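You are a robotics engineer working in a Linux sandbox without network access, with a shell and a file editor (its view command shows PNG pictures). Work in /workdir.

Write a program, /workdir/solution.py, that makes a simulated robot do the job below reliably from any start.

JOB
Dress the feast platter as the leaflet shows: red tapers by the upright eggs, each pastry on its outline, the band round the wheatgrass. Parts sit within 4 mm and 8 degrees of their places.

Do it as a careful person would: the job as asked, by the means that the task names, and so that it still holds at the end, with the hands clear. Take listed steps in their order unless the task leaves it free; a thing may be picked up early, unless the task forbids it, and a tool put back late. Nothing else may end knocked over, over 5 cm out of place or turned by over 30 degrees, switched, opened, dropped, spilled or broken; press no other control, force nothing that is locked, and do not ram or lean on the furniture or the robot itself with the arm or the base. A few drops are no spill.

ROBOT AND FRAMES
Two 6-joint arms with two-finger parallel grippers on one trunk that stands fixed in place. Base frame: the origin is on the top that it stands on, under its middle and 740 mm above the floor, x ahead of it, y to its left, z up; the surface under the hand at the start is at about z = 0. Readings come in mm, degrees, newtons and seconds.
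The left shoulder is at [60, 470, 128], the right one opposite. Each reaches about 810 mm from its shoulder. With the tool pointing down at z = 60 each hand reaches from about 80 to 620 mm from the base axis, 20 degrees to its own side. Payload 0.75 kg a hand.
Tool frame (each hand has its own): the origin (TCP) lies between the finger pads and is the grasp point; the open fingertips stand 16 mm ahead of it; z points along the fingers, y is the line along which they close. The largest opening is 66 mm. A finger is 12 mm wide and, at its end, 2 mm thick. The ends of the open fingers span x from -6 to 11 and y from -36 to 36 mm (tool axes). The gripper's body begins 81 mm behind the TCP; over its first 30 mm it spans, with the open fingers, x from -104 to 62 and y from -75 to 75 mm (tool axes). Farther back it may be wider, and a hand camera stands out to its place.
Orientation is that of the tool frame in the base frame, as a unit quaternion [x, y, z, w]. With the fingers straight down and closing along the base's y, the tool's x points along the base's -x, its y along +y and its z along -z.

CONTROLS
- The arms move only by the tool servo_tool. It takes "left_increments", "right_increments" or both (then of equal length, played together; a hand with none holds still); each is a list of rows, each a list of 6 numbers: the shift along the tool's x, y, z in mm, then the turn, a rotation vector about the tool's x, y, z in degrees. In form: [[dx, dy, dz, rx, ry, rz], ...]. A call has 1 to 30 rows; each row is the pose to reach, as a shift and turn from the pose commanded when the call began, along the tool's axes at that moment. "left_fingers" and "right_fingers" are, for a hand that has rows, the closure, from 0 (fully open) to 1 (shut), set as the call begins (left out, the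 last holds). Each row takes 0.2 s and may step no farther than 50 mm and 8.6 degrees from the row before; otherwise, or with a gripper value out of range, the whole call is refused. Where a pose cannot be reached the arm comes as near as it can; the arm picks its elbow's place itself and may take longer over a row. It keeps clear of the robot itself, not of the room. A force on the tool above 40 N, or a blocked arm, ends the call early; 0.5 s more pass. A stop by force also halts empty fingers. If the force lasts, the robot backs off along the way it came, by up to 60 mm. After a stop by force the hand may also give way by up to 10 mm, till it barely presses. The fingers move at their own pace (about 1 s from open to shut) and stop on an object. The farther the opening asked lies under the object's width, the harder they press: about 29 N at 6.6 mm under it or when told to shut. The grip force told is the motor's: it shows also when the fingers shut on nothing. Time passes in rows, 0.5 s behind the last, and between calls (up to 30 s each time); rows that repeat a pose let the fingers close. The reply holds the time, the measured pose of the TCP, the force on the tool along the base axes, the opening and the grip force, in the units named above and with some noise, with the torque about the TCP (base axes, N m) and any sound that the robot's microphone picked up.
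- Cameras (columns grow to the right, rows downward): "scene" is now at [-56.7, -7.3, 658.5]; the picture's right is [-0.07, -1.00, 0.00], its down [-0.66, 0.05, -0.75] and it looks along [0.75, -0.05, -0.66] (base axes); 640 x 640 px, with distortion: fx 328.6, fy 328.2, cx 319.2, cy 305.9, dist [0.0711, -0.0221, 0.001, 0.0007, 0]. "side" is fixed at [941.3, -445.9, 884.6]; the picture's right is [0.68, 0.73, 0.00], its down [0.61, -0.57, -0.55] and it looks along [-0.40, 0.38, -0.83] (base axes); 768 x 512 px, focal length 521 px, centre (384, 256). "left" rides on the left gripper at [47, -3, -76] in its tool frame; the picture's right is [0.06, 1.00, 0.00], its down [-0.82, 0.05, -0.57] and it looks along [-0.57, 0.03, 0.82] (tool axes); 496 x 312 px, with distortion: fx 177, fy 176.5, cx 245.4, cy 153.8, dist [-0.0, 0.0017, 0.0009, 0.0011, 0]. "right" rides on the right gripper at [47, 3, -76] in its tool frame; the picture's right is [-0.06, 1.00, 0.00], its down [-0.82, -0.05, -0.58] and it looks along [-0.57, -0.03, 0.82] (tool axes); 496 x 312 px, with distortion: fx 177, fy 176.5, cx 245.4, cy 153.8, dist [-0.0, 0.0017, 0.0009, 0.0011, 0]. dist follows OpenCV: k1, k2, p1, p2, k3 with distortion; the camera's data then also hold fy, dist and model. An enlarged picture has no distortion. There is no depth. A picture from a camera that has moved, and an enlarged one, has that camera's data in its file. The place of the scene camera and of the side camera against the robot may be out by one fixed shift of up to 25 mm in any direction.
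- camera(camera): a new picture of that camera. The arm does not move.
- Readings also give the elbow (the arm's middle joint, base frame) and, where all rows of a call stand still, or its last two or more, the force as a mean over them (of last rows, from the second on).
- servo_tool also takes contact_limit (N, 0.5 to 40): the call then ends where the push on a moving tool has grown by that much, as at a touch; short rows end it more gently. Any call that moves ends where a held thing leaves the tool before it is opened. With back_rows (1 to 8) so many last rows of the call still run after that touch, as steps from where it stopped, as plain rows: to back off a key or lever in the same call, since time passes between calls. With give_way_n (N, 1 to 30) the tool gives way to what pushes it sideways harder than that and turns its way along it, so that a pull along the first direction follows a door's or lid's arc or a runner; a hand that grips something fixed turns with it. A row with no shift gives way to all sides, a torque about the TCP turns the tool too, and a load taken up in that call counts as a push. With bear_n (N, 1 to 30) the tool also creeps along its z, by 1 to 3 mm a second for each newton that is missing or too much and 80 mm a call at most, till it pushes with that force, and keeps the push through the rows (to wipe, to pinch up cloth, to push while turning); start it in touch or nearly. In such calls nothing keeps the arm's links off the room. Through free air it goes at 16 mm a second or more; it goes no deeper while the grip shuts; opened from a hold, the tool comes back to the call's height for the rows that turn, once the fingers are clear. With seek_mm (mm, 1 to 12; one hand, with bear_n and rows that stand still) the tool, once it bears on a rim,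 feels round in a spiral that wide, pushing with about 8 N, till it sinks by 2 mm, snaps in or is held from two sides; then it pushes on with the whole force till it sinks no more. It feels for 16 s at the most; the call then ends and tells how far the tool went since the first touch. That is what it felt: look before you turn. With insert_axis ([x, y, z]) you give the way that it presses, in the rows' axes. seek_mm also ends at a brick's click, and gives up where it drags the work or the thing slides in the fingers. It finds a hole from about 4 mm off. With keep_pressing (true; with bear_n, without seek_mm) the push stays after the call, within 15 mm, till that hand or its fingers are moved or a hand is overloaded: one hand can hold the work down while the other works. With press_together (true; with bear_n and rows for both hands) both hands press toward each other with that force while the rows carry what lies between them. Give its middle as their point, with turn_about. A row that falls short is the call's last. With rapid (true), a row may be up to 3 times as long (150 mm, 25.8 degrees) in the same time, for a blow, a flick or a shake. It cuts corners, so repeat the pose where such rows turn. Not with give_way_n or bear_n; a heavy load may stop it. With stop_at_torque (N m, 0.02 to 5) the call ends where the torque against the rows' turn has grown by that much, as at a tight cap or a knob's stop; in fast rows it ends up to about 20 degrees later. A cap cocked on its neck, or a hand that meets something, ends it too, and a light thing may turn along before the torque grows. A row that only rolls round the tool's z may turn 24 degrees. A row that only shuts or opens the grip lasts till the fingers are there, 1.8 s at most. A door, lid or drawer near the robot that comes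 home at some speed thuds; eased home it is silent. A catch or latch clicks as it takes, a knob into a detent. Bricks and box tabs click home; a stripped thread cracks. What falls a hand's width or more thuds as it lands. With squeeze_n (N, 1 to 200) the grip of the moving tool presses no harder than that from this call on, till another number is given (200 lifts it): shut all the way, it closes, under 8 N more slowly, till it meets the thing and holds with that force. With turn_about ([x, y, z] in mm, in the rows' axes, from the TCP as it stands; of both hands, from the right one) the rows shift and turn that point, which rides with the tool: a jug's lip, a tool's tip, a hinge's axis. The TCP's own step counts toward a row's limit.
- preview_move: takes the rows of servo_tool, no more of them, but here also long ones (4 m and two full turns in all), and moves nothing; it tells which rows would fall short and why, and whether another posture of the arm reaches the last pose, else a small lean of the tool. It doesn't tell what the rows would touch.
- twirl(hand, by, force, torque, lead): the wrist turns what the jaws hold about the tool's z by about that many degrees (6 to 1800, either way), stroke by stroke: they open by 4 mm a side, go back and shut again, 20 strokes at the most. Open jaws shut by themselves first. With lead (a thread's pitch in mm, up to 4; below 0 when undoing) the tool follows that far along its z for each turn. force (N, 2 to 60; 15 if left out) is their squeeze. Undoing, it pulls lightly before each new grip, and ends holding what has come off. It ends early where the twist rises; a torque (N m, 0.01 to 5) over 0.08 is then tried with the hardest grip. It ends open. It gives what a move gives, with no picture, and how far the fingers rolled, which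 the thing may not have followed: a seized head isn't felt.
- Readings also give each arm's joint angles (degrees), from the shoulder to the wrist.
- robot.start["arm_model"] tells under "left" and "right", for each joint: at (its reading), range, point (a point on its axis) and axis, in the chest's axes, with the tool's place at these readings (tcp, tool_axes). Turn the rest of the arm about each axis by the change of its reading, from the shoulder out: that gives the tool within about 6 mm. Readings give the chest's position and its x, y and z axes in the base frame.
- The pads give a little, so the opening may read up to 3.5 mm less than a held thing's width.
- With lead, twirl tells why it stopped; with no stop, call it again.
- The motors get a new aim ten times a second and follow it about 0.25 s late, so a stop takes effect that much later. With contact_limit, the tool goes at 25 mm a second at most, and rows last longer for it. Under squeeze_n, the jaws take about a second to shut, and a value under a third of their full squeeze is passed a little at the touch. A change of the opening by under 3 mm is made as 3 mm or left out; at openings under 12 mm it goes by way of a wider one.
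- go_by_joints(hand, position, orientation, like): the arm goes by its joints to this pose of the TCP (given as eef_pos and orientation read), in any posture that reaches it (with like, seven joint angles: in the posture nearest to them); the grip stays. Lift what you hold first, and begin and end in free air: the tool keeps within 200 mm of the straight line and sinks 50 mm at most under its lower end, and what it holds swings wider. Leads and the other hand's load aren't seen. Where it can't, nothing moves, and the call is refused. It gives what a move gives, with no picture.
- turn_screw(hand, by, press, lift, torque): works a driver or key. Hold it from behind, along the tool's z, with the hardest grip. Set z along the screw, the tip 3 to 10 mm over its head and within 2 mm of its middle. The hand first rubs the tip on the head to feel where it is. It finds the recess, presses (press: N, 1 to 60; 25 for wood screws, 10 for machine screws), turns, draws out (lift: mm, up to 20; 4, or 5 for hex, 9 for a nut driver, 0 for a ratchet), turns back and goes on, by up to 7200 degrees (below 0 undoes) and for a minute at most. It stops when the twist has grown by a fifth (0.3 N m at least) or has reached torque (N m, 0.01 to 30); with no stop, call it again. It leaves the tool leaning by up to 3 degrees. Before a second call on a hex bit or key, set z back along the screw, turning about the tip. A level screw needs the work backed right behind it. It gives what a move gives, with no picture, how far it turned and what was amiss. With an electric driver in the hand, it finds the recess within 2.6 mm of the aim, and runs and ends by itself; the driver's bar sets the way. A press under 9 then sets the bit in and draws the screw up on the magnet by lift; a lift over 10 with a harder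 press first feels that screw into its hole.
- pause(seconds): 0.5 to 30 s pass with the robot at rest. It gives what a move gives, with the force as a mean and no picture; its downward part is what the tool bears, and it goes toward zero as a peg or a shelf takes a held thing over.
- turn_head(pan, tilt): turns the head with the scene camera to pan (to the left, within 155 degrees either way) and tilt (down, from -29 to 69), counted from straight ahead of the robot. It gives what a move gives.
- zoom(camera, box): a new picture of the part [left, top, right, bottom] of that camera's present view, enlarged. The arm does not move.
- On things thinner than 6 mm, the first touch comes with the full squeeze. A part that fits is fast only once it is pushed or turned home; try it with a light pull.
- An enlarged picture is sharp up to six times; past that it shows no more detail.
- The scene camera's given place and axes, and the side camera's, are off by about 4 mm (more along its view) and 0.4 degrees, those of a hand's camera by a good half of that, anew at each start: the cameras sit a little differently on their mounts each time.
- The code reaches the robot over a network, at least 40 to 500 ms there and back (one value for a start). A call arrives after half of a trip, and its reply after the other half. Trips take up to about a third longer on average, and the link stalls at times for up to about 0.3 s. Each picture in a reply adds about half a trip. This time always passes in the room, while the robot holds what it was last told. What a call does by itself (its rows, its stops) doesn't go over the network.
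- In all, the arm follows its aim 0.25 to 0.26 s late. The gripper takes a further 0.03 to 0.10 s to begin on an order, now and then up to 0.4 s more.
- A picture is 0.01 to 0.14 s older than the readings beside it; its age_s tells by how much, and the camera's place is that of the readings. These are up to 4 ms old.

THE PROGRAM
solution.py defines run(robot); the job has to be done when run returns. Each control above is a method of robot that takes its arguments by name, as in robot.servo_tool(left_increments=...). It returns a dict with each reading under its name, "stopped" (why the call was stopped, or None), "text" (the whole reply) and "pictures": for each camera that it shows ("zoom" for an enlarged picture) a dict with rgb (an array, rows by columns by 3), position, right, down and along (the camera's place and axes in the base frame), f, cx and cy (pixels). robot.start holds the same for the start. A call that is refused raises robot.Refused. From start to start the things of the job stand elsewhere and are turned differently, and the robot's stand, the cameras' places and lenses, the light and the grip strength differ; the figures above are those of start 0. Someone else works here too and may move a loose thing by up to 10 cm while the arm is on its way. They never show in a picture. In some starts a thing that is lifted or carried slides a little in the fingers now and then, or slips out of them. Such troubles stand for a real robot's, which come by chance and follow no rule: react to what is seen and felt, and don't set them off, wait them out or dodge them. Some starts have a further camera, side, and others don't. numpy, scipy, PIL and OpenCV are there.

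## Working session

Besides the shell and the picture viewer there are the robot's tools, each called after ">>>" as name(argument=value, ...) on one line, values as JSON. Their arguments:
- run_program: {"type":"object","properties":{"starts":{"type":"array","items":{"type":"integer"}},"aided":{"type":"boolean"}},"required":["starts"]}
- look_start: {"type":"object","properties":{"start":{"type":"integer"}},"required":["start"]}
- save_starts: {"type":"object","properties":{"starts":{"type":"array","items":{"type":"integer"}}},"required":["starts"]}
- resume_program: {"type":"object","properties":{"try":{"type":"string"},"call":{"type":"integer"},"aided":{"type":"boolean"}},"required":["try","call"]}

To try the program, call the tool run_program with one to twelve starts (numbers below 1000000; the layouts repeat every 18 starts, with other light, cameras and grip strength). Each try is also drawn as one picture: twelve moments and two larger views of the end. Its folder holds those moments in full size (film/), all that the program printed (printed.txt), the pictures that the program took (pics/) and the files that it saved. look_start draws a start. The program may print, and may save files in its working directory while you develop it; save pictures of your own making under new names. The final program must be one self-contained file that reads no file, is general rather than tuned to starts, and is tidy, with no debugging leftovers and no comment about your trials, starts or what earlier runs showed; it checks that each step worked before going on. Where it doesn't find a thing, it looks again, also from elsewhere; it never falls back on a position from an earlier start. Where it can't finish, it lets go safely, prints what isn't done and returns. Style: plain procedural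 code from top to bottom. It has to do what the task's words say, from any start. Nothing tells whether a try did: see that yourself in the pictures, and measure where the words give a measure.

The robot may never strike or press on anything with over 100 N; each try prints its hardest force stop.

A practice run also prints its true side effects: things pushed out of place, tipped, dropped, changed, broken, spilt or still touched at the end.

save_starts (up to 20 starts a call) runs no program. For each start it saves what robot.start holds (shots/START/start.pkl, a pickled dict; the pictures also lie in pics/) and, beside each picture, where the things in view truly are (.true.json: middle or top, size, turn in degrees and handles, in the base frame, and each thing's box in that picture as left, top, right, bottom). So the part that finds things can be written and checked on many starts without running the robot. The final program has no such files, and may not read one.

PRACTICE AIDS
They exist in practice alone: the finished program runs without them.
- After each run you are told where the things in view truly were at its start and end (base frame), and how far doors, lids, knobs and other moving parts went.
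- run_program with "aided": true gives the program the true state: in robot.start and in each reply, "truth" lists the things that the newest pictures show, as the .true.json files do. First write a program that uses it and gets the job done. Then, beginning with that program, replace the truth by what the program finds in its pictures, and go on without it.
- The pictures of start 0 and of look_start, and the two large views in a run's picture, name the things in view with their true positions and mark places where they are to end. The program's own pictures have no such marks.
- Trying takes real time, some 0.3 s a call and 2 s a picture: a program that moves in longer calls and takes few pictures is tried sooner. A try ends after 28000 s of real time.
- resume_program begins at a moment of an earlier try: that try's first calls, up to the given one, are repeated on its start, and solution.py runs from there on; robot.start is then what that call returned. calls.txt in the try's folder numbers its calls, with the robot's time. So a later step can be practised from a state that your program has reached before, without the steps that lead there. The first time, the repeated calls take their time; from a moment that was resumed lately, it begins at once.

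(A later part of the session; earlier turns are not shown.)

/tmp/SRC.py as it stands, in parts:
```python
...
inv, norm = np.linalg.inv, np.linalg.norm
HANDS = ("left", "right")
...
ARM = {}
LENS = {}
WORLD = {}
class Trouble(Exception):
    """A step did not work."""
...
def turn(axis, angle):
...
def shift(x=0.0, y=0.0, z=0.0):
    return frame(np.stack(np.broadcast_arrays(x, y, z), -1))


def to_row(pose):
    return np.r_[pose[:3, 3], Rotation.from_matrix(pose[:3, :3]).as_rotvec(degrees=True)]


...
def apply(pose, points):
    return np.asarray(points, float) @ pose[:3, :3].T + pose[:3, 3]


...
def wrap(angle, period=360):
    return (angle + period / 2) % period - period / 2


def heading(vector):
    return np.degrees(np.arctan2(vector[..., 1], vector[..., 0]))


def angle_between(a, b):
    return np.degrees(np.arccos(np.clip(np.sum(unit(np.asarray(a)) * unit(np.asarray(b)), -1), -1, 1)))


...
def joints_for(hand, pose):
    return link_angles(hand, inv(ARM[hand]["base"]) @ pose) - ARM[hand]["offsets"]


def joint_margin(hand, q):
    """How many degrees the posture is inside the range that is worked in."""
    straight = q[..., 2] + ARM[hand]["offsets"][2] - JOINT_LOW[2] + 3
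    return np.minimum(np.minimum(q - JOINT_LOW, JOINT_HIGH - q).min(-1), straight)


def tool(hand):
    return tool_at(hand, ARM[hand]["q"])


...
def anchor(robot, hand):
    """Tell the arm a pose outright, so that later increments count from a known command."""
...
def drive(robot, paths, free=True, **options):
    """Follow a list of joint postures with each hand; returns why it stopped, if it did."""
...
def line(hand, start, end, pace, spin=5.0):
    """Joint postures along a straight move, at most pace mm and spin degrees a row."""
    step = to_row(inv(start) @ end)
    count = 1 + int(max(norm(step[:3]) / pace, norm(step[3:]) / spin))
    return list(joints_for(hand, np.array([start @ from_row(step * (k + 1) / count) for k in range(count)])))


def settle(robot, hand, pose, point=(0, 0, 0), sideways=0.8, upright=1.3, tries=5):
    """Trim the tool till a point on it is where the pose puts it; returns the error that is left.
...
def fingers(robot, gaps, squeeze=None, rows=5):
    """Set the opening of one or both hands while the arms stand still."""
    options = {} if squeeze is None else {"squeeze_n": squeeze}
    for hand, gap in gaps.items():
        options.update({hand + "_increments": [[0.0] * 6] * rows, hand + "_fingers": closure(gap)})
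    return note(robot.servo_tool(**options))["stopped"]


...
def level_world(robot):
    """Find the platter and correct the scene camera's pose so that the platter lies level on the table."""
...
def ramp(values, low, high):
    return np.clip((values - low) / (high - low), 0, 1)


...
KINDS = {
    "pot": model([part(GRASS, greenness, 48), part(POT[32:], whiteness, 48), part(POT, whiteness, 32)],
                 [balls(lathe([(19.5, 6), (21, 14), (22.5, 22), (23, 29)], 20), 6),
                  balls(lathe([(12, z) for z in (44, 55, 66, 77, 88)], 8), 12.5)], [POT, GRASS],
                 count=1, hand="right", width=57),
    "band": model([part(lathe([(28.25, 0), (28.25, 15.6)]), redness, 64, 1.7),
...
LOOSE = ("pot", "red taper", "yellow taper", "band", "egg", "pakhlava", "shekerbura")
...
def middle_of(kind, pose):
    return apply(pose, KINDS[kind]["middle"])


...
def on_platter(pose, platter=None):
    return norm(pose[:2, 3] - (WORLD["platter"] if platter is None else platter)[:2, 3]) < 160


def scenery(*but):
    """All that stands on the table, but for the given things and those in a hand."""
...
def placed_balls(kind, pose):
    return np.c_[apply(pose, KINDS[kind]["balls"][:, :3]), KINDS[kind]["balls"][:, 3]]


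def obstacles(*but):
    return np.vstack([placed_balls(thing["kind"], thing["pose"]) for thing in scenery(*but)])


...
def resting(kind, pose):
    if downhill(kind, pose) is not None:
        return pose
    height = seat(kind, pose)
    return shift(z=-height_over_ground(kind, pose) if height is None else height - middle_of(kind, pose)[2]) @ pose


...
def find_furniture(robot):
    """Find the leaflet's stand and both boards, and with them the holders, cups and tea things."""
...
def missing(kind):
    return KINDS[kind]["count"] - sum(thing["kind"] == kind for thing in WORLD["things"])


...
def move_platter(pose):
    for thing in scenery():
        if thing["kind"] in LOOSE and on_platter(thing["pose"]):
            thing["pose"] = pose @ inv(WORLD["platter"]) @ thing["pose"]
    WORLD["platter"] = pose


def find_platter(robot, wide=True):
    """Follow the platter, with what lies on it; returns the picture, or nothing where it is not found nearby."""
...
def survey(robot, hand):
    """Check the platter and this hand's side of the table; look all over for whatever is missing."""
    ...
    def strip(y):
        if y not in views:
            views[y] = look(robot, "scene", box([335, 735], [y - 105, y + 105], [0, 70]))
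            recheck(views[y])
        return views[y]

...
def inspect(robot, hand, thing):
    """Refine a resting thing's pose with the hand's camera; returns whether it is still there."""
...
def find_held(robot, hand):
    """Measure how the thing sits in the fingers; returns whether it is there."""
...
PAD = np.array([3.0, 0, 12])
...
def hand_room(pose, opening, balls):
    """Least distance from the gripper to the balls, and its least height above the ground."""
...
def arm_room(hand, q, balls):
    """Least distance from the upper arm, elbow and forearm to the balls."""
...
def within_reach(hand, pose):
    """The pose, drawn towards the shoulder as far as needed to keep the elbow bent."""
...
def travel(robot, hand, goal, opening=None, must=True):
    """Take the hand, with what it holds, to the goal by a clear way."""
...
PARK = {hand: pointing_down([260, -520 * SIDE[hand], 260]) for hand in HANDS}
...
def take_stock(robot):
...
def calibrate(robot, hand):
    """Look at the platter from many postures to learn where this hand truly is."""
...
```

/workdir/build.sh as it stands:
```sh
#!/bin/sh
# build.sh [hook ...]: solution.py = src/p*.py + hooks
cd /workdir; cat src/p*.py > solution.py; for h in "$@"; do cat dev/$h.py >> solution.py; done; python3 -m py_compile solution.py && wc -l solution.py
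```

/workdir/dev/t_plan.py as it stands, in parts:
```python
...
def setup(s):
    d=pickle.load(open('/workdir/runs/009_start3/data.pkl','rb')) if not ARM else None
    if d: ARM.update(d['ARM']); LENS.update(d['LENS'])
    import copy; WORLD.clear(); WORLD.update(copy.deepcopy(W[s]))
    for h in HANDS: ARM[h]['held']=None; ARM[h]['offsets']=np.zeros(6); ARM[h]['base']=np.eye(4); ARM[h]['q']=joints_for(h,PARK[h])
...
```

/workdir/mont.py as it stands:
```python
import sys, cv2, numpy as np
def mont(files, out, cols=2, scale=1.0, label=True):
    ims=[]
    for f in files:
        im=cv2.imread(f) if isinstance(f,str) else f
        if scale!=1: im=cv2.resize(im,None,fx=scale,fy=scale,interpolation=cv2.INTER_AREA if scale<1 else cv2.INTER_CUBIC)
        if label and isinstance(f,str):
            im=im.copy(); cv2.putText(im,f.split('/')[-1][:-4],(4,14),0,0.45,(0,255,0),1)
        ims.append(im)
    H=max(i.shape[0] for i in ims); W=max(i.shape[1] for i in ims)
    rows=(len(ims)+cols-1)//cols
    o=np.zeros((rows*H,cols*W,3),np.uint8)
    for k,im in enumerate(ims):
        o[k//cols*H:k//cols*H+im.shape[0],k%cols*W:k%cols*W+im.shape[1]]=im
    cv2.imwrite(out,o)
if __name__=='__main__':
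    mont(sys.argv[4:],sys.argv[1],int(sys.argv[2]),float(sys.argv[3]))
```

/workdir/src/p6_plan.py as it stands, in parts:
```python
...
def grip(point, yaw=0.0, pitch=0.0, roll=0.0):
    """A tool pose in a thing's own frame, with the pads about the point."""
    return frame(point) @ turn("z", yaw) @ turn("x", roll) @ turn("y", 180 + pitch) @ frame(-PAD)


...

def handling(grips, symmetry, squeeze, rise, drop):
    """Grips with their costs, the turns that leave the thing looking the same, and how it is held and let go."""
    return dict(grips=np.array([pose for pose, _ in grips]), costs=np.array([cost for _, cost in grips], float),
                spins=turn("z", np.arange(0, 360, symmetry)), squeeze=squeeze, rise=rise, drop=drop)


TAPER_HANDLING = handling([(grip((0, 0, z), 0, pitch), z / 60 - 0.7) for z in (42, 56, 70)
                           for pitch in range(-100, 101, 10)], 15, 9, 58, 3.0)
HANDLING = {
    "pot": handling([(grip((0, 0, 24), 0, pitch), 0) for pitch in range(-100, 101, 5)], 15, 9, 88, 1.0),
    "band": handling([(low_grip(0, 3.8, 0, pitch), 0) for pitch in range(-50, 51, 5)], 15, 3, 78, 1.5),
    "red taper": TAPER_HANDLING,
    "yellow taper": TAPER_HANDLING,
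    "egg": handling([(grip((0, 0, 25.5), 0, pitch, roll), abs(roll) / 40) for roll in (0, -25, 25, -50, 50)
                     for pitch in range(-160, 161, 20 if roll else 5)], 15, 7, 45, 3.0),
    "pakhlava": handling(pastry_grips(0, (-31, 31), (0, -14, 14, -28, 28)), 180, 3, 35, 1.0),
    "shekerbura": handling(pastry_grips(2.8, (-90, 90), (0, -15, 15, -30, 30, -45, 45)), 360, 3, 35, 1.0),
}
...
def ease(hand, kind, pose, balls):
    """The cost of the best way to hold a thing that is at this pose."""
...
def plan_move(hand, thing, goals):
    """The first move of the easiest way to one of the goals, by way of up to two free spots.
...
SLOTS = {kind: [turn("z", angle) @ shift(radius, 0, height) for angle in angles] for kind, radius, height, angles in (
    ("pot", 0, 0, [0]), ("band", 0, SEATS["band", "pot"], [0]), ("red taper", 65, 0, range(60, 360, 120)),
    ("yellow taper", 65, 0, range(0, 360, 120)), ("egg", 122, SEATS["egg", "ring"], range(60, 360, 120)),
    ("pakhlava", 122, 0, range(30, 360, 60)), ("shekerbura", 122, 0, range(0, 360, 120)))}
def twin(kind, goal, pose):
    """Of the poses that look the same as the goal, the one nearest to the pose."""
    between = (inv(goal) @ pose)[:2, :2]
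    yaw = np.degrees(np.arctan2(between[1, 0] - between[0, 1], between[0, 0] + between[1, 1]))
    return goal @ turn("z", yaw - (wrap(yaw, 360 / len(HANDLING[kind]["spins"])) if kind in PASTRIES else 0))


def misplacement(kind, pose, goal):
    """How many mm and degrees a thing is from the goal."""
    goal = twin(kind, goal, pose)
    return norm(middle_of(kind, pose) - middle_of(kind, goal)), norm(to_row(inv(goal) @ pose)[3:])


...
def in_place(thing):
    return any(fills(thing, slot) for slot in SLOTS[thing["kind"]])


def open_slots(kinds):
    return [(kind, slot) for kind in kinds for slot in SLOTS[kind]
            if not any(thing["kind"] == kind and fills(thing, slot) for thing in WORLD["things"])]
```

```bash
cd /workdir; (python3 dev/t_plan.py 1 2 3 4 5 6 7 8 | grep -v turn > /tmp/o1 &  python3 dev/t_plan.py 9 11 12 13 14 15 16 17 | grep -v turn > /tmp/o2; wait); cat /tmp/o1 /tmp/o2
```

```text
start 1
start 2
   egg d658 lean 32 34 55 55 [[1.7, 0.9, 1.7, 2.5], [0.0, 0.0, 0.0, 0.0]] 0.0s 0.1s
   egg d421 lean 46 55 55 61 [[2.6, 2.5], [0.0, 0.0]] 0.0s 0.1s
   shekerbura d632 lean 24 24 66 66 [[1.3, 0.5, 0.1, 0.3], [0.5, 0.5, 2.2, 2.2]] 0.1s 0.9s
start 3
   shekerbura d578 lean 8 8 55 55 [[0.9, 0.1, 0.8, 1.8], [0.0, 0.0, 0.0, 0.0]] 0.1s 0.5s
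   shekerbura d686 lean 48 48 66 66 [[3.1, 1.9, 0.8, 1.7], [0.5, 0.5, 0.0, 0.0]] 0.1s 0.6s
start 4
   shekerbura d596 lean 32 32 66 55 [[1.9, 2.5], [1.5, 1.5]] 0.0s 0.2s
   shekerbura d635 lean 40 40 66 66 [[2.5, 1.3, 0.8, 1.8], [0.5, 0.5, 0.0, 0.0]] 0.1s 0.9s
start 5
   egg d639 lean 26 29 61 55 [[1.4, 0.7, 1.7, 2.5], [0.0, 0.0, 0.0, 0.0]] 0.0s 0.1s
   egg d421 lean 46 55 55 61 [[2.6, 2.5], [0.0, 0.0]] 0.0s 0.1s
   shekerbura d651 lean 26 26 66 66 [[2.3, 0.5, 0.8, 1.8], [2.7, 2.7, 0.0, 0.0]] 0.1s 1.2s
start 6
   red taper d336 lean 40 40 31 42 [[2.1, 3.0], [0.5, 0.5]] 0.2s 0.2s
   shekerbura d596 lean 17 16 66 66 [[1.4, 0.2, 0.8, 1.8], [0.5, 0.5, 0.0, 0.0]] 0.1s 0.8s
   shekerbura d673 lean 48 48 66 66 [[3.2, 2.2, 0.8, 1.4], [2.9, 2.9, 0.0, 0.0]] 0.1s 1.0s
start 7
   egg d605 lean 18 14 66 61 [[1.1, 0.2, 1.7, 2.5], [0.0, 0.0, 0.0, 0.0]] 0.0s 0.1s
start 8
start 9
   egg d640 lean 27 24 66 55 [[1.5, 0.5, 1.7, 2.5], [0.0, 0.0, 0.0, 0.0]] 0.0s 0.1s
   egg d421 lean 46 55 55 61 [[2.6, 2.5], [0.0, 0.0]] 0.0s 0.1s
   shekerbura d621 lean 16 26 66 55 [[1.4, 1.6], [2.7, 2.7]] 0.1s 0.2s
start 11
   egg d628 lean 22 24 61 55 [[1.2, 0.5, 1.7, 2.5], [0.0, 0.0, 0.0, 0.0]] 0.1s 0.1s
   egg d684 lean 35 34 66 55 [[2.7, 0.9, 1.7, 2.5], [0.0, 0.0, 0.0, 0.0]] 0.0s 0.1s
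   pakhlava d657 lean 24 24 53.2 53.2 [[1.3, 0.5, 0.4, 0.4], [0.0, 0.0, 1.2, 1.2]] 0.1s 1.0s
   shekerbura d588 lean 8 8 55 55 [[0.8, 0.1, 1.3, 1.9], [0.0, 0.0, 0.0, 0.0]] 0.0s 0.2s
start 12
   egg d635 lean 20 20 61 61 [[1.1, 0.3, 2.5, 3.1], [0.0, 0.0, 0.0, 0.0]] 0.2s 0.4s
   egg d399 lean 55 55 55 61 [[3.7, 3.1], [0.0, 0.0]] 0.2s 0.3s
   egg d624 lean 22 24 61 55 [[1.2, 0.5, 1.7, 2.5], [0.0, 0.0, 0.0, 0.0]] 0.0s 0.1s
   egg d421 lean 46 55 55 61 [[2.6, 2.5], [0.0, 0.0]] 0.0s 0.1s
   shekerbura d627 lean 40 49 66 66 [[3.2, 2.8, 0.8, 1.5], [4.1, 4.1, 0.0, 0.0]] 0.1s 0.6s
start 13
   egg d641 lean 55 55 55 61 [[3.5, 3.4], [0.0, 0.0]] 0.2s 0.3s
   shekerbura d644 lean 24 24 55 55 [[1.3, 0.5, 1.3, 2.0], [0.0, 0.0, 0.0, 0.0]] 0.0s 0.1s
   shekerbura d657 lean 26 26 66 55 [[1.4, 1.2], [2.7, 2.7]] 0.1s 0.1s
start 14
   egg d550 lean 55 55 66 61 [[3.5, 2.9], [0.0, 0.0]] 0.2s 0.2s
   pakhlava d689 lean 32 32 53.2 53.2 [[1.7, 0.8, 0.3, 0.3], [0.0, 0.0, 2.6, 2.6]] 0.1s 0.8s
   shekerbura d651 lean 26 26 66 55 [[1.4, 1.5], [4.1, 4.1]] 0.1s 0.2s
start 15
   pakhlava d691 lean 32 32 64.2 64.2 [[2.4, 1.6], [2.6, 2.6]] 0.0s 0.2s
   shekerbura d623 lean 33 32 66 66 [[2.5, 0.8, 0.8, 2.0], [0.5, 0.5, 0.0, 0.0]] 0.1s 0.4s
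   shekerbura d618 lean 27 26 66 66 [[3.2, 1.6], [4.1, 4.1]] 0.2s 1.2s
start 16
   pakhlava d664 lean 25 32 64.2 53.2 [[1.7, 0.8, 0.3, 0.6], [0.4, 0.4, 2.6, 2.6]] 0.2s 0.9s
start 17
   egg d653 lean 50 50 66 61 [[3.1, 2.9], [0.0, 0.0]] 0.2s 0.2s
   shekerbura d623 lean 16 16 55 55 [[1.0, 0.2, 0.8, 1.8], [0.0, 0.0, 0.0, 0.0]] 0.1s 0.6s
```

```bash
cd /workdir; python3 - <<'EOF'
p='src/p6_plan.py'; s=open(p).read()
s=s.replace('''def handling(grips, symmetry, squeeze, rise, drop):
    """Grips with their costs, the turns that leave the thing looking the same, and how it is held and let go."""
    return dict(grips=np.array([pose for pose, _ in grips]), costs=np.array([cost for _, cost in grips], float),
                spins=turn("z", np.arange(0, 360, symmetry)), squeeze=squeeze, rise=rise, drop=drop)
''','''def handling(grips, symmetry, squeeze, heights):
    """Grips with their costs, the turns that leave the thing looking the same, and the squeeze in newtons.

    The heights over its place are those at which it is carried, lined up and let go.
    """
    return dict(grips=np.array([pose for pose, _ in grips]), costs=np.array([cost for _, cost in grips], float),
                spins=turn("z", np.arange(0, 360, symmetry)), squeeze=squeeze, rise=heights[0], stops=heights[1:])
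''')
s=s.replace("15, 9, 58, 3.0)","15, 9, (58, 22, 3))").replace("15, 9, 88, 1.0)","15, 9, (88, 12, 1))").replace("15, 3, 78, 1.5)","15, 3, (80, 69, 1.5))")
s=s.replace("15, 7, 45, 3.0)","15, 7, (45, 16, 3))").replace("180, 3, 35, 1.0)","180, 3, (35, 9, 1))").replace("360, 3, 35, 1.0)","360, 3, (35, 9, 1))")
open(p,'w').write(s)
EOF
cat > src/p7_act.py <<'EOF'


# ---------------------------------------------------------------- taking and putting down

def holding(hand):
    return ARM[hand]["gap"] > 0.45 * KINDS[ARM[hand]["held"]["kind"]]["width"]


def glide(robot, goals, pace=10):
    """Move one or both hands in a straight line."""
    stopped = drive(robot, {hand: line(hand, tool(hand), goal, pace) for hand, goal in goals.items()})
    if stopped:
        raise Trouble(f"a move was stopped: {stopped}")


def planned(hand, thing, slots):
    move = plan_move(hand, thing, [WORLD["platter"] @ slot for slot in slots])
    if move is None:
        raise Trouble(f"no way was found to move the {thing['kind']}")
    return move


def check_held(robot, hand):
    thing = ARM[hand]["held"]
    if not holding(hand):
        raise Trouble(f"the {thing['kind']} is not in the hand")
    thing["pose"] = tool(hand) @ thing["in_hand"]
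    return find_held(robot, hand)


def take(robot, hand, thing, slots):
    """Look at the thing from close by, grip it and lift it; it is left where it proves to be in place."""
    kind, way = thing["kind"], HANDLING[thing["kind"]]
    move = planned(hand, thing, slots)
    travel(robot, hand, shift(z=way["rise"]) @ move["take"], move["opening"])
    if not inspect(robot, hand, thing):
        raise Trouble(f"the {kind} is no longer where it was")
    if in_place(thing):
        return
    move = planned(hand, thing, slots)
    travel(robot, hand, shift(z=way["rise"]) @ move["take"], move["opening"])
    for height, tolerance in ((max(22, way["rise"] - 55), 1.5), (0, 1.0)):
        glide(robot, {hand: shift(z=height) @ move["take"]})
        settle(robot, hand, shift(z=height) @ move["take"], PAD, tolerance, 1.3 * tolerance)
    fingers(robot, {hand: 0}, way["squeeze"], rows=8)
    thing["in_hand"], ARM[hand]["held"] = inv(tool(hand)) @ thing["pose"], thing
    if not holding(hand):
        raise Trouble(f"the fingers missed the {kind}")
    glide(robot, {hand: shift(z=way["rise"]) @ move["take"]}, 8)
    if not check_held(robot, hand):
        raise Trouble(f"the {kind} does not show in the hand")


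def lower(robot, hand, goal, height, expected):
    """Bring the held thing to a height over the goal, checked by sight; returns whether it got there."""
    thing = ARM[hand]["held"]
    for _ in range(3):
        aim = shift(z=height) @ twin(thing["kind"], goal, thing["pose"])
        target = aim @ inv(thing["in_hand"])
        change = to_row(inv(shift(z=height) @ expected) @ target)
        if norm(change[:3]) > 9 or norm(change[3:]) > 9 or joint_margin(hand, joints_for(hand, target)) < -4:
            return False
        glide(robot, {hand: target}, 7)
        settle(robot, hand, target, thing["in_hand"][:3, 3])
        check_held(robot, hand)
        off = thing["pose"][:3, 3] - aim[:3, 3]
        if norm(off[:2]) < 1.3 and abs(off[2]) < 2 and misplacement(thing["kind"], thing["pose"], aim)[1] < 3:
            return True
    return False


def put(robot, hand, slots):
    """Put the held thing in one of the slots, or on a free spot from where it can be taken better."""
    thing = ARM[hand]["held"]
    way = HANDLING[thing["kind"]]
    for _ in range(4):
        move, before = planned(hand, thing, slots), WORLD["platter"]
        travel(robot, hand, shift(z=way["rise"]) @ move["put"])
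        find_platter(robot)
        goal = WORLD["platter"] @ inv(before) @ move["goal"] if move["final"] else move["goal"]
        check_held(robot, hand)
        if all(lower(robot, hand, goal, height, move["put"]) for height in way["stops"]):
            break
    else:
        raise Trouble(f"the {thing['kind']} could not be lined up")
    fingers(robot, {hand: max(move["release"], ARM[hand]["gap"] + 6)})
    thing["pose"], ARM[hand]["held"] = resting(thing["kind"], thing["pose"]), None
    glide(robot, {hand: within_reach(hand, shift(z=way["rise"]) @ tool(hand))})


# ---------------------------------------------------------------- turning the platter

RIM_OPENING, RIM_BACK = 16, shift(z=-28)
RIM_WAYS = list(itertools.product(range(0, 360, 8), (28, 14, 0), (-90, 90)))
RIM_GRIPS = np.array([turn("z", angle) @ shift(165.3, 0, 8) @ turn("y", lean) @ grip((0, 0, 0), yaw)
                      for angle, lean, yaw in RIM_WAYS])


def rim_holds(hand, poses):
    """Where this hand can pinch the rim and follow it through the platter's poses: cost, bearing and grip."""
    things = [thing for thing in scenery() if thing["kind"] != "platter"]
    scenes = [np.vstack([placed_balls(thing["kind"], pose @ inv(poses[0]) @ thing["pose"] if on_platter(thing["pose"])
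                                      else thing["pose"]) for thing in things]) for pose in poses]
    q = joints_for(hand, poses[:, None] @ RIM_GRIPS)
    margin = np.minimum(joint_margin(hand, q), joint_margin(hand, joints_for(hand, poses[:, None] @ RIM_GRIPS @ RIM_BACK)))
    holds = []
    for k in np.nonzero((margin.min(0) > 1) & (np.abs(np.diff(q, axis=0)).max((0, 2)) < 40))[0]:
        room, height = np.min([hand_room(pose @ RIM_GRIPS[k], RIM_OPENING, balls) for pose, balls in zip(poses, scenes)], 0)
        if room > 4 and height > 2 and min(arm_room(hand, *step) for step in zip(q[:, k], scenes)) > 8:
            cost = ramp(room, 12, 4) + ramp(margin[:, k].min(), 10, 0) + (28 - RIM_WAYS[k][1]) / 40
            holds.append((cost, RIM_WAYS[k][0], RIM_GRIPS[k]))
    return holds


def plan_stroke(angle):
    """The first of as few equal strokes as will turn the platter by the angle, and each hand's grip for it."""
    for count in range(1 + int(abs(angle) // 95), 12):
        poses = WORLD["platter"] @ turn("z", np.linspace(0, angle / count, 9))
        pairs = [(left[0] + right[0] + ramp((right[1] - left[1]) % 360, 140, 95), left[2], right[2])
                 for left, right in itertools.product(*[rim_holds(hand, poses) for hand in HANDS])
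                 if 95 < (right[1] - left[1]) % 360 < 220]
        if pairs:
            return angle / count, dict(zip(HANDS, min(pairs, key=lambda pair: pair[0])[1:]))
    raise Trouble("the platter's rim cannot be held")


def stroke(robot, angle, grips):
    """Pinch the rim with both hands, turn the platter about its middle and let go."""
    before = WORLD["platter"]
    for hand in HANDS if angle > 0 else HANDS[::-1]:
        travel(robot, hand, before @ grips[hand] @ RIM_BACK, RIM_OPENING)
    find_platter(robot)
    start = WORLD["platter"]
    if norm(to_row(inv(before) @ start)) > 4:
        return 0.0
    glide(robot, {hand: start @ grips[hand] for hand in HANDS}, 7)
    for hand in HANDS:
        settle(robot, hand, start @ grips[hand], PAD, 1.2, 1.5)
    fingers(robot, dict.fromkeys(HANDS, 0), 15)
    shares = np.linspace(0, 1, 5 + int(abs(angle) / 3))[1:]
    poses = start @ turn("z", angle * (shares - 0.12 * np.sin(2 * np.pi * shares)))
    stopped = drive(robot, {hand: list(joints_for(hand, poses @ grips[hand])) for hand in HANDS}, free=False)
    across = [apply(tool("right"), PAD) - apply(tool("left"), PAD),
              apply(start @ grips["right"], PAD) - apply(start @ grips["left"], PAD)]
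    move_platter(start @ turn("z", wrap(heading(across[0]) - heading(across[1]))))
    fingers(robot, dict.fromkeys(HANDS, RIM_OPENING))
    glide(robot, {hand: tool(hand) @ RIM_BACK for hand in HANDS})
    find_platter(robot)
    if stopped:
        raise Trouble(f"turning the platter was stopped: {stopped}")
    return wrap(heading(WORLD["platter"][:3, 0]) - heading(start[:3, 0]))


def turn_platter(robot, angle):
    for _ in range(7):
        if abs(angle) < 6:
            return
        angle -= stroke(robot, *plan_stroke(angle))
    raise Trouble("the platter did not turn")


# ---------------------------------------------------------------- the job

def slot_costs(hand, slots, angle):
    """How awkward each slot would be with the platter turned by the angle."""
    now = WORLD["platter"]
    move_platter(now @ turn("z", angle))
    balls = obstacles(*[thing for thing in WORLD["things"] if on_platter(thing["pose"]) and not in_place(thing)])
    costs = np.array([ease(hand, kind, WORLD["platter"] @ slot, balls) for kind, slot in slots])
    move_platter(now)
    return costs


def best_turn(hand, slots):
    """The turn that brings the most slots within easy reach for the fewest strokes."""
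    def merit(angle):
        costs = slot_costs(hand, slots, angle)
        handy = costs[costs < EASY]
        return np.sum(EASY + 2 - handy) / (1 + abs(angle) / 120) - min(costs.min(), 99) / 100
    return max((angle for angle in range(-170, 181, 10) if abs(angle) > 15), key=merit)


EASY = 2.4


def advance(robot, kinds):
    """Put one more thing of these kinds in its place, or turn the platter so that one can be."""
    hand, slots = KINDS[kinds[0]]["hand"], open_slots(kinds)
    costs = slot_costs(hand, slots, 0)
    if costs.min() > EASY:
        angle = best_turn(hand, slots)
        if slot_costs(hand, slots, angle).min() < costs.min() - 0.5:
            turn_platter(robot, angle)
            return
    kind = slots[np.argmin(costs)][0]
    handy = [slot for (its, slot), cost in zip(slots, costs) if its == kind and cost <= max(EASY, costs.min())]
    loose = [thing for thing in WORLD["things"] if thing["kind"] == kind and not in_place(thing)]
    if not loose:
        raise Trouble(f"no {kind} was found")
    thing = min(loose, key=lambda thing: ease(hand, kind, thing["pose"], obstacles(thing)))
    take(robot, hand, thing, handy)
    if ARM[hand]["held"] is not None:
        put(robot, hand, handy)


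def park(robot):
    for hand in HANDS:
        if norm(tool(hand)[:3, 3] - PARK[hand][:3, 3]) > 40:
            travel(robot, hand, PARK[hand])


def let_go(robot):
    """After trouble: set down what is held, open the hands and take them away."""
    for hand in HANDS:
        thing = ARM[hand]["held"]
        if thing is not None and holding(hand):
            put(robot, hand, [])
        ARM[hand]["held"] = None
    park(robot)
    for hand in HANDS:
        anchor(robot, hand)


def prepare(robot):
    take_stock(robot)
    park(robot)
    for hand in HANDS:
        anchor(robot, hand)
    level_world(robot)
    find_furniture(robot)
    for hand in HANDS:
        survey(robot, hand)
        calibrate(robot, hand)


def run(robot):
    prepare(robot)
    home, troubles = heading(WORLD["platter"][:3, 0]), 0
    for kinds in STEPS:
        for _ in range(20):
            try:
                park(robot)
                survey(robot, KINDS[kinds[0]]["hand"])
                if not open_slots(kinds):
                    break
                advance(robot, kinds)
            except Trouble as trouble:
                print(trouble)
                troubles += 1
                if troubles > 3:
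                    return
                let_go(robot)
    turn_platter(robot, wrap(home - heading(WORLD["platter"][:3, 0])))
    park(robot)
EOF
cat > dev/hook_log.py <<'EOF'

import pickle,time,functools,traceback
np.set_printoptions(precision=1,suppress=True,linewidth=200)
_S=dict(calls=0,pics=0,truth=None,off=np.zeros(3),force=0,t=0)
_NAME={'wheatgrass pot':'pot','red band':'band','feast egg':'egg','saffron pakhlava':'pakhlava','red taper':'red taper','yellow taper':'yellow taper','copper feast platter':'platter'}
_LOG=open('log.txt','w')
def log(*a): print('%4d/%3d %4.0fs'%(_S['calls'],_S['pics'],_S['t']),*a,file=_LOG,flush=True)
class _Robot:
    def __init__(s,r): s.r=r; s.start=r.start; s.Refused=r.Refused
    def __getattr__(s,n):
        def f(**k):
            if n=='servo_tool' and _S.get('dump'): pass
            rep=getattr(s.r,n)(**k); _S['calls']+=1; _S['pics']+=n=='zoom'
            if rep.get('truth'): _S['truth']=rep['truth']
            if 'time' in rep: _S['t']=rep['time']; _S['rep']={a:b for a,b in rep.items() if a not in('pictures','truth')}
            if rep.get('stopped'): log('STOPPED',rep['stopped'])
            if 'heard' in rep.get('text','') or 'sound' in rep.get('text',''): log('SOUND',[l for l in rep['text'].split('\n') if 'heard' in l or 'sound' in l])
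            return rep
        return f
def _true(thing):
    if not _S['truth']: return ''
    c=[t for t in _S['truth'] if _NAME.get(t['name'],t['name'])==thing['kind']]
    m=middle_of(thing['kind'],thing['pose'])
    if not c: return ''
    t=min(c,key=lambda t:norm(np.array(t['centre'])+_S['off']-m)); e=m-np.array(t['centre'])-_S['off']
    return ' err %s tilt %.0f/%s'%(e,angle_between(thing['pose'][:3,2],[0,0,1]),t.get('tilt')) if norm(e)<40 else ''
def _wrap(name,after=None,before=None):
    f=globals()[name]
    def g(*a,**k):
        pre=before(*a,**k) if before else None
        r=f(*a,**k)
        if after: after(r,pre,*a,**k)
        return r
    globals()[name]=g
def _lv(r,pre,robot):
    if robot.start.get('truth'): _S['off']=np.r_[WORLD['platter'][:2,3]-robot.start['truth'][0]['centre'][:2],0]
    log('platter',WORLD['platter'][:2,3],'off',_S['off'])
_wrap('level_world',_lv)
_wrap('calibrate',lambda r,p,robot,h:log('calibrated',h,ARM[h]['offsets']))
def _lean(T): return angle_between(T[:3,2],[0,0,-1])
_wrap('plan_move',lambda r,p,h,t,g:log(' plan',t['kind'],t['pose'][:3,3],'None' if r is None else ('lean %.0f %.0f open %s %s final %d'%(_lean(r['take']),_lean(r['put']),r['opening'],r['release'],r['final']),np.array(r['cost']).T.round(1).tolist())))
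_wrap('inspect',lambda r,p,robot,h,t:log(' inspect',r,'change',to_row(inv(p)@t['pose']),_true(t)),lambda robot,h,t:t['pose'])
def _fh(r,p,robot,h):
    t=ARM[h]['held']; d=t['in_hand']@inv(p)
    log('  held',r,_S.pop('seen',''),'gap %.1f'%ARM[h]['gap'],'moved',middle_of(t['kind'],t['in_hand'])-middle_of(t['kind'],p),to_row(d)[3:],_true(t))
_wrap('find_held',_fh,lambda robot,h:(_S.pop('seen',0),ARM[h]['held']['in_hand'])[1])
_wrap('merged',lambda r,p,k,s,su:_S.update(seen=' '.join('%s%.2f/%.1f'%(x['view']['camera'][0],x['agreement'],x['visible']) for x in s)))
_wrap('fingers',lambda r,p,robot,g,*a,**k:log('  fingers',{h:(round(float(g[h]),1),ARM[h]['gap'],_S['rep'][h+'_finger_force']) for h in g}))
_wrap('settle',lambda r,p,robot,h,*a,**k:log('  settle',r,'n',_S['calls']-p,'F',np.array(_S['rep'][h+'_contact_force'])),lambda *a,**k:_S['calls'])
def _lo(r,p,robot,h,goal,height,exp):
    t=ARM[h]['held']; log('  lower',height,r,t['pose'][:3,3]-goal[:3,3]-[0,0,height],'%.1f deg'%misplacement(t['kind'],t['pose'],goal)[1])
_wrap('lower',_lo)
def _fp(r,p,robot,*a):
    d=to_row(inv(p)@WORLD['platter'])[[0,1,5]]
    if norm(d)>0.5: log('  platter moved',d)
_wrap('find_platter',_fp,lambda *a:WORLD['platter'])
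def _st(r,p,robot,a,g):
    log(' stroke %.0f got %.1f centre'%(a,r),WORLD['platter'][:2,3]-p[:2,3],[(round(heading(apply(p@g[h],PAD)-p[:3,3])%360),round(_lean(g[h]))) for h in HANDS])
_wrap('stroke',_st,lambda *a:WORLD['platter'])
def _sv(r,p,robot,h):
    out=[]
    for t in WORLD['things']:
        if on_platter(t['pose']):
            d,a=min(misplacement(t['kind'],t['pose'],WORLD['platter']@s) for s in SLOTS[t['kind']]); out.append('%s %.1f/%.0f'%(t['kind'][:3],d,a))
    log('survey missing',{k:missing(k) for k in LOOSE if missing(k)},'|',' '.join(out))
    _snap()
_wrap('survey',_sv)
def _snap():
    def bare(t): return {k:v for k,v in t.items() if k not in('view','edges')}
    pickle.dump(dict(ARM={h:dict(ARM[h],held=None) for h in HANDS},WORLD=dict(WORLD,things=[bare(t) for t in WORLD['things']]),LENS={k:dict(v,rgb=np.zeros(v['rgb'].shape[:2]+(0,))) for k,v in LENS.items()},off=_S['off']),open('state%04d.pkl'%_S['calls'],'wb'))
_wrap('advance',None,lambda robot,k:log('ADVANCE',k))
_wrap('let_go',None,lambda robot:log('LET GO',traceback.format_exc(limit=-2).strip().split('\n')[-1]))
_run=run
def run(robot):
    try: _run(_Robot(robot))
    except Exception: log(traceback.format_exc()); raise
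    finally: log('END')
EOF
cat > dev/hook_short.py <<'EOF'
STEPS=STEPS[:3]
EOF
./build.sh hook_log hook_short; python3 - <<'EOF'
exec(open('/workdir/dev/t_plan.py').read().split("if __name__")[0])
for s in (0,7,11,13):
    setup(s)
    for a in (180,-180,70,-70):
        t=time.time(); r,g=plan_stroke(a); P=WORLD['platter']; print(s,a,r,[(round(heading(apply(P@g[h],PAD)-P[:3,3])%360),round(lean(g[h]))) for h in HANDS],'%.1f'%(time.time()-t))
    for kinds in STEPS:
        h=KINDS[kinds[0]]['hand']; t=time.time(); print(kinds,slot_costs(h,open_slots(kinds),0),best_turn(h,open_slots(kinds)),'%.1f'%(time.time()-t))
EOF
```

```text
1855 solution.py
0 180 45.0 [(80, 28), (192, 0)] 0.4
0 -180 -60.0 [(136, 28), (240, 0)] 0.2
0 70 35.0 [(80, 28), (200, 0)] 0.4
0 -70 -35.0 [(112, 28), (240, 0)] 0.4
('pot',) [0.86] -20 0.8
('band',) [0.89] 20 0.5
('red taper', 'yellow taper') [1.13 0.08 0.33 0.73 0.33 0.  ] 20 0.5
('egg',) [1.9  0.   0.08] 20 0.3
('pakhlava',) [4.14 0.17 0.25 2.93  inf  inf] -20 2.8
('shekerbura',) [ inf 0.42  inf] 40 1.3
7 180 90.0 [(75, 0), (203, 0)] 0.1
7 -180 -90.0 [(155, 0), (291, 0)] 0.1
7 70 70.0 [(67, 14), (219, 0)] 0.1
7 -70 -70.0 [(131, 14), (283, 0)] 0.2
('pot',) [0.86] -20 0.5
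('band',) [0.97] -20 0.4
('red taper', 'yellow taper') [1.31 0.08 0.33 0.76 0.73 0.02] -20 0.5
('egg',) [2.33 0.   0.08] 20 0.3
('pakhlava',) [0.76 0.1  0.1  0.21 1.31 1.91] 20 1.0
('shekerbura',) [2.36 0.42 1.93] -20 1.1
11 180 60.0 [(77, 28), (205, 0)] 0.2
11 -180 -60.0 [(141, 14), (269, 0)] 0.2
11 70 70.0 [(77, 14), (197, 0)] 0.1
11 -70 -70.0 [(149, 14), (269, 0)] 0.1
('pot',) [1.62] -20 0.3
('band',) [1.59] -20 0.2
('red taper', 'yellow taper') [2.04 1.31 0.33 0.73 2.21 0.34] 20 0.5
('egg',) [ inf 1.65 0.  ] 20 0.4
('pakhlava',) [ inf 1.72 0.15 0.   1.24 5.14] 20 1.1
('shekerbura',) [ inf 1.04 0.42] 20 1.1
13 180 60.0 [(87, 14), (215, 0)] 0.2
13 -180 -60.0 [(143, 28), (271, 0)] 0.2
13 70 70.0 [(95, 0), (207, 0)] 0.1
13 -70 -70.0 [(159, 14), (279, 0)] 0.1
('pot',) [1.05] -20 0.4
('band',) [1.14] -20 0.4
('red taper', 'yellow taper') [1.39 0.33 0.52 1.31 0.73 0.08] 20 0.5
('egg',) [3.85 0.   0.33] 30 0.3
('pakhlava',) [4.56 0.21 0.25 2.93  inf  inf] 40 1.5
('shekerbura',) [ inf 0.51 6.51] -30 0.6
```

>>> run_program(starts=[0,1], aided=true)

```text
start 0: the program crashed; ended at 167 s after 104 calls; force stops 0; side effects: feast wheat is still touched; picture: runs/011_start0/film.png
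truly, at the start (base frame, mm): copper feast platter middle [522.0, -47.0, 13.0], turned 89.0 degrees; wheatgrass pot middle [493.0, -388.0, 59.0], turned -92.0 degrees; red band middle [529.0, -301.0, 19.0], turned 31.0 degrees; red taper middle [385.0, -435.0, 55.0], turned 90.0 degrees; red taper middle [385.0, -285.0, 55.0], turned 90.0 degrees; red taper middle [438.0, -360.0, 55.0], turned 90.0 degrees; yellow taper middle [385.0, -360.0, 55.0], turned 90.0 degrees; yellow taper middle [438.0, -435.0, 55.0], turned 90.0 degrees; yellow taper middle [438.0, -285.0, 55.0], turned 90.0 degrees; feast egg middle [664.0, -440.0, 27.0], turned 16.0 degrees; feast egg middle [697.0, -354.0, 19.0], turned -104.0 degrees; feast egg middle [665.0, -264.0, 27.0], turned -50.0 degrees; saffron pakhlava middle [393.0, 205.0, 24.0], turned -179.0 degrees; saffron pakhlava middle [392.0, 280.0, 24.0], turned -179.0 degrees; saffron pakhlava middle [390.0, 355.0, 24.0], turned -179.0 degrees; saffron pakhlava middle [490.0, 207.0, 24.0], turned -179.0 degrees
truly, at the end (base frame, mm): copper feast platter middle [522.0, -47.0, 13.0], turned 89.0 degrees; wheatgrass pot middle [522.0, -49.0, 55.0], turned -145.0 degrees; red band middle [529.0, -301.0, 19.0], turned 31.0 degrees; red taper middle [385.0, -435.0, 55.0], turned 90.0 degrees; red taper middle [385.0, -285.0, 55.0], turned 90.0 degrees; red taper middle [438.0, -360.0, 55.0], turned 90.0 degrees; yellow taper middle [385.0, -360.0, 55.0], turned 90.0 degrees; yellow taper middle [438.0, -435.0, 55.0], turned 90.0 degrees; yellow taper middle [438.0, -285.0, 55.0], turned 90.0 degrees; feast egg middle [664.0, -440.0, 27.0], turned 16.0 degrees; feast egg middle [697.0, -354.0, 19.0], turned -104.0 degrees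; feast egg middle [665.0, -264.0, 27.0], turned -50.0 degrees; saffron pakhlava middle [393.0, 205.0, 24.0], turned -179.0 degrees; saffron pakhlava middle [392.0, 280.0, 24.0], turned -179.0 degrees; saffron pakhlava middle [390.0, 355.0, 24.0], turned -179.0 degrees; saffron pakhlava middle [490.0, 207.0, 24.0], turned -179.0 degrees
no way was found to move the pot
Traceback (most recent call last):
  File "solution.py", line 1769, in run
    advance(robot, kinds)
    ~~~~~~~^^^^^^^^^^^^^^
  File "solution.py", line 1808, in g
    r=f(*a,**k)
  File "solution.py", line 1726, in advance
    put(robot, hand, handy)
    ~~~^^^^^^^^^^^^^^^^^^^^
  File "solution.py", line 1600, in put
    move, before = planned(hand, thing, slots), WORLD["platter"]
                   ~~~~~~~^^^^^^^^^^^^^^^^^^^^
  File "solution.py", line 1542, in planned
    raise Trouble(f"no way was found to move the {thing['kind']}")
<run_path>.Trouble: no way was found to move the pot

During handling of the above exception, another exception occurred:

Traceback (most recent call last):
  File "solution.py", line 1852, in run
    try: _run(_Robot(robot))
         ~~~~^^^^^^^^^^^^^^^
  File "solution.py", line 1775, in run
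    let_go(robot)
    ~~~~~~^^^^^^^
  File "solution.py", line 1808, in g
    r=f(*a,**k)
  File "solution.py", line 1740, in let_go
    put(robot, hand, [])
    ~~~^^^^^^^^^^^^^^^^^
  File "solution.py", line 1600, in put
    move, before = planned(hand, thing, slots), WORLD["platter"]
                   ~~~~~~~^^^^^^^^^^^^^^^^^^^^
  File "solution.py", line 1542, in planned
    raise Trouble(f"no way was found to move the {thing['kind']}")
<run_path>.Trouble: no way was found to move the pot

start 1: the program crashed; ended at 190 s after 96 calls; force stops 0; side effects: feast wheat is still touched; picture: runs/011_start1/film.png
truly, at the start (base frame, mm): copper feast platter middle [520.0, -40.0, 13.0], turned 90.0 degrees; wheatgrass pot middle [507.0, -395.0, 59.0], turned -149.0 degrees; red band middle [515.0, -305.0, 19.0], turned 90.0 degrees; red taper middle [385.0, -435.0, 55.0], turned 90.0 degrees; red taper middle [385.0, -285.0, 55.0], turned 90.0 degrees; red taper middle [438.0, -360.0, 55.0], turned 90.0 degrees; yellow taper middle [385.0, -360.0, 55.0], turned 90.0 degrees; yellow taper middle [438.0, -435.0, 55.0], turned 90.0 degrees; yellow taper middle [438.0, -285.0, 55.0], turned 90.0 degrees; feast egg middle [634.0, -404.0, 37.0], turned -102.0 degrees; feast egg middle [692.0, -333.0, 27.0], turned -103.0 degrees; feast egg middle [669.0, -252.0, 27.0], turned 141.0 degrees; saffron pakhlava middle [386.0, 201.0, 24.0], turned 179.0 degrees; saffron pakhlava middle [387.0, 276.0, 24.0], turned 179.0 degrees; saffron pakhlava middle [388.0, 351.0, 24.0], turned 179.0 degrees; saffron pakhlava middle [483.0, 200.0, 24.0], turned 179.0 degrees
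truly, at the end (base frame, mm): copper feast platter middle [520.0, -40.0, 13.0], turned 90.0 degrees; wheatgrass pot middle [524.0, -40.0, 149.0], turned 107.0 degrees; red band middle [515.0, -305.0, 19.0], turned 90.0 degrees; red taper middle [385.0, -435.0, 55.0], turned 90.0 degrees; red taper middle [385.0, -285.0, 55.0], turned 90.0 degrees; red taper middle [438.0, -360.0, 55.0], turned 90.0 degrees; yellow taper middle [385.0, -360.0, 55.0], turned 90.0 degrees; yellow taper middle [438.0, -435.0, 55.0], turned 90.0 degrees; yellow taper middle [438.0, -285.0, 55.0], turned 90.0 degrees; feast egg middle [634.0, -404.0, 37.0], turned -102.0 degrees; feast egg middle [692.0, -333.0, 27.0], turned -103.0 degrees; feast egg middle [669.0, -252.0, 27.0], turned 141.0 degrees; saffron pakhlava middle [386.0, 201.0, 24.0], turned 179.0 degrees; saffron pakhlava middle [387.0, 276.0, 24.0], turned 179.0 degrees; saffron pakhlava middle [388.0, 351.0, 24.0], turned 179.0 degrees; saffron pakhlava middle [483.0, 200.0, 24.0], turned 179.0 degrees
the pot could not be lined up
Traceback (most recent call last):
  File "solution.py", line 1769, in run
    advance(robot, kinds)
    ~~~~~~~^^^^^^^^^^^^^^
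  File "solution.py", line 1808, in g
    r=f(*a,**k)
  File "solution.py", line 1726, in advance
    put(robot, hand, handy)
    ~~~^^^^^^^^^^^^^^^^^^^^
  File "solution.py", line 1608, in put
    raise Trouble(f"the {thing['kind']} could not be lined up")
<run_path>.Trouble: the pot could not be lined up

During handling of the above exception, another exception occurred:

Traceback (most recent call last):
  File "solution.py", line 1852, in run
    try: _run(_Robot(robot))
         ~~~~^^^^^^^^^^^^^^^
  File "solution.py", line 1775, in run
    let_go(robot)
    ~~~~~~^^^^^^^
  File "solution.py", line 1808, in g
    r=f(*a,**k)
  File "solution.py", line 1740, in let_go
    put(robot, hand, [])
    ~~~^^^^^^^^^^^^^^^^^
  File "solution.py", line 1600, in put
    move, before = planned(hand, thing, slots), WORLD["platter"]
                   ~~~~~~~^^^^^^^^^^^^^^^^^^^^
  File "solution.py", line 1542, in planned
    raise Trouble(f"no way was found to move the {thing['kind']}")
<run_path>.Trouble: no way was found to move the pot
```

```bash
cd /workdir
cut -c1-200 runs/011_start0/log.txt | head -50;  cut -c1-200 runs/011_start1/log.txt | head -50
```

```text
   7/  3   11s platter [516.  -52.9] off [-6.  -5.9  0. ]
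  15/ 11   11s survey missing {} | 
  36/ 21   68s calibrated left [-0.5  0.3 -0.2  0.9 -1.   1.5]
  39/ 24   68s survey missing {} | 
  60/ 34  117s calibrated right [ 0.5 -0.2 -0.  -0.8  0.4  2.2]
  63/ 37  117s survey missing {} | 
  63/ 37  117s ADVANCE ('pot',)
  63/ 37  117s  plan pot [ 488.7 -394.1   10.2] ('lean 20 20 open 66 66 final 1', [[1.5, 0.9], [0.0, 0.0]])
  65/ 38  122s  inspect True change [-0.  -0.4  0.1 -0.5 -0.3 -1.6]  err [ 1.4  0.2 -4.9] tilt 1/0
  65/ 38  122s  plan pot [ 488.6 -394.5   10.3] ('lean 19 20 open 66 66 final 1', [[1.0, 0.9], [0.0, 0.0]])
  67/ 38  127s   settle [ 0.  -0.5 -0.9] n 0 F [ 1.3 -0.7  3.5]
  68/ 38  128s   settle [-0.1 -0.3 -0.6] n 0 F [ 2.3 -1.1  3.3]
  69/ 38  131s   fingers {'right': (0.0, 55.8, 7.7)}
  72/ 40  135s   held True s0.35/0.9 gap 55.8 moved [ 1.3 -0.2 -0.7] [-0.5 -0.2 -0.4]  err [ 0.7  1.4 -4.5] tilt 1/0
  72/ 40  135s  plan pot [ 488.2 -394.3   98.8] ('lean 19 20 open None 65 final 1', [[0.0, 2.7], [0.0, 0.0]])
  76/ 43  140s   held True s0.60/0.4 gap 55.8 moved [-1.7  0.1  1. ] [-1.3  1.3  0.3]  err [ 0.1  0.1 -5.9] tilt 2/1
  78/ 43  145s   settle [-0.4  0.5 -0.4] n 1 F [2.6 2.2 1.2]
  80/ 45  145s   held True s0.71/0.4 gap 55.8 moved [-0.3 -0.   0.1] [ 0.2 -0.4  0.2]  err [ 0.3  0.4 -5.9] tilt 0/1
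  80/ 45  145s   lower 12 True [-0.7  0.1 -0.6] 0.3 deg
  86/ 45  152s   settle [-0.2 -0.4  2.1] n 5 F [-10.1  -8.1  -2.7]
  88/ 47  152s   held True s0.59/0.4 gap 55.8 moved [-0.   0.3 -1.5] [-1.1  1.  -1.5]  err [ 1.1 -0.1 -4.8] tilt 2/2
  94/ 47  160s   settle [ 0.9 -1.1 -0. ] n 5 F [9.4 7.2 1. ]
  96/ 49  160s   held True s0.54/0.4 gap 55.4 moved [-0.5 -0.1  0.8] [-0.8  0.9 -0.9]  err [ 0.8  0.3 -7.2] tilt 2/2
 102/ 49  167s   settle [ 1.2 -1.  -0.7] n 5 F [6.2 4.3 0.8]
 104/ 51  167s   held True s0.55/0.4 gap 55.4 moved [-0.4  0.1 -0.5] [-1.7  1.8 -1.3]  err [ 1.1  0.2 -6.7] tilt 3/3
 104/ 51  167s   lower 1 False [ 3.  -0.6 -0.4] 2.8 deg
 104/ 51  167s  plan pot [519.  -53.5   4.6] None
 104/ 51  167s LET GO <run_path>.Trouble: no way was found to move the pot
 104/ 51  167s  plan pot [519.  -53.5   4.6] None
 104/ 51  167s Traceback (most recent call last):
  File "solution.py", line 1769, in run
    advance(robot, kinds)
    ~~~~~~~^^^^^^^^^^^^^^
  File "solution.py", line 1808, in g
    r=f(*a,**k)
  File "solution.py", line 1726, in advance
    put(robot, hand, handy)
    ~~~^^^^^^^^^^^^^^^^^^^^
  File "solution.py", line 1600, in put
    move, before = planned(hand, thing, slots), WORLD["platter"]
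                   ~~~~~~~^^^^^^^^^^^^^^^^^^^^
  File "solution.py", line 1542, in planned
    raise Trouble(f"no way was found to move the {thing['kind']}")
<run_path>.Trouble: no way was found to move the pot

During handling of the above exception, another exception occurred:

Traceback (most recent call last):
  File "solution.py", line 1852, in run
    try: _run(_Robot(robot))
  File "solution.py", line 1769, in run
    advance(robot, kinds)
    ~~~~~~~^^^^^^^^^^^^^^
  File "solution.py", line 1808, in g
    r=f(*a,**k)
  File "solution.py", line 1726, in advance
    put(robot, hand, handy)
    ~~~^^^^^^^^^^^^^^^^^^^^
  File "solution.py", line 1608, in put
    raise Trouble(f"the {thing['kind']} could not be lined up")
<run_path>.Trouble: the pot could not be lined up

During handling of the above exception, another exception occurred:

Traceback (most recent call last):
  File "solution.py", line 1852, in run
    try: _run(_Robot(robot))
         ~~~~^^^^^^^^^^^^^^^
  File "solution.py", line 1775, in run
```

```bash
cd /workdir; ls runs/011_start1/pics | tail -32 | grep png | tr '\n' ' '; du -sh runs/011_start1; df -h /workdir | tail -1; cd runs/011_start1/pics; python3 /workdir/mont.py /tmp/m.png 3 0.8 $(ls *.png | sed -n '42,47p')
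```

```text
089_zoom.png 090_zoom.png 094_zoom.png 095_zoom.png 096_zoom.png 100_zoom.png 101_zoom.png 102_zoom.png 104_zoom.png 105_zoom.png 106_zoom.png 111_zoom.png 112_zoom.png 116_zoom.png 117_zoom.png 118_zoom.png 30M	runs/011_start1
/dev/vda        252G  2.5G   79G   3% /
```

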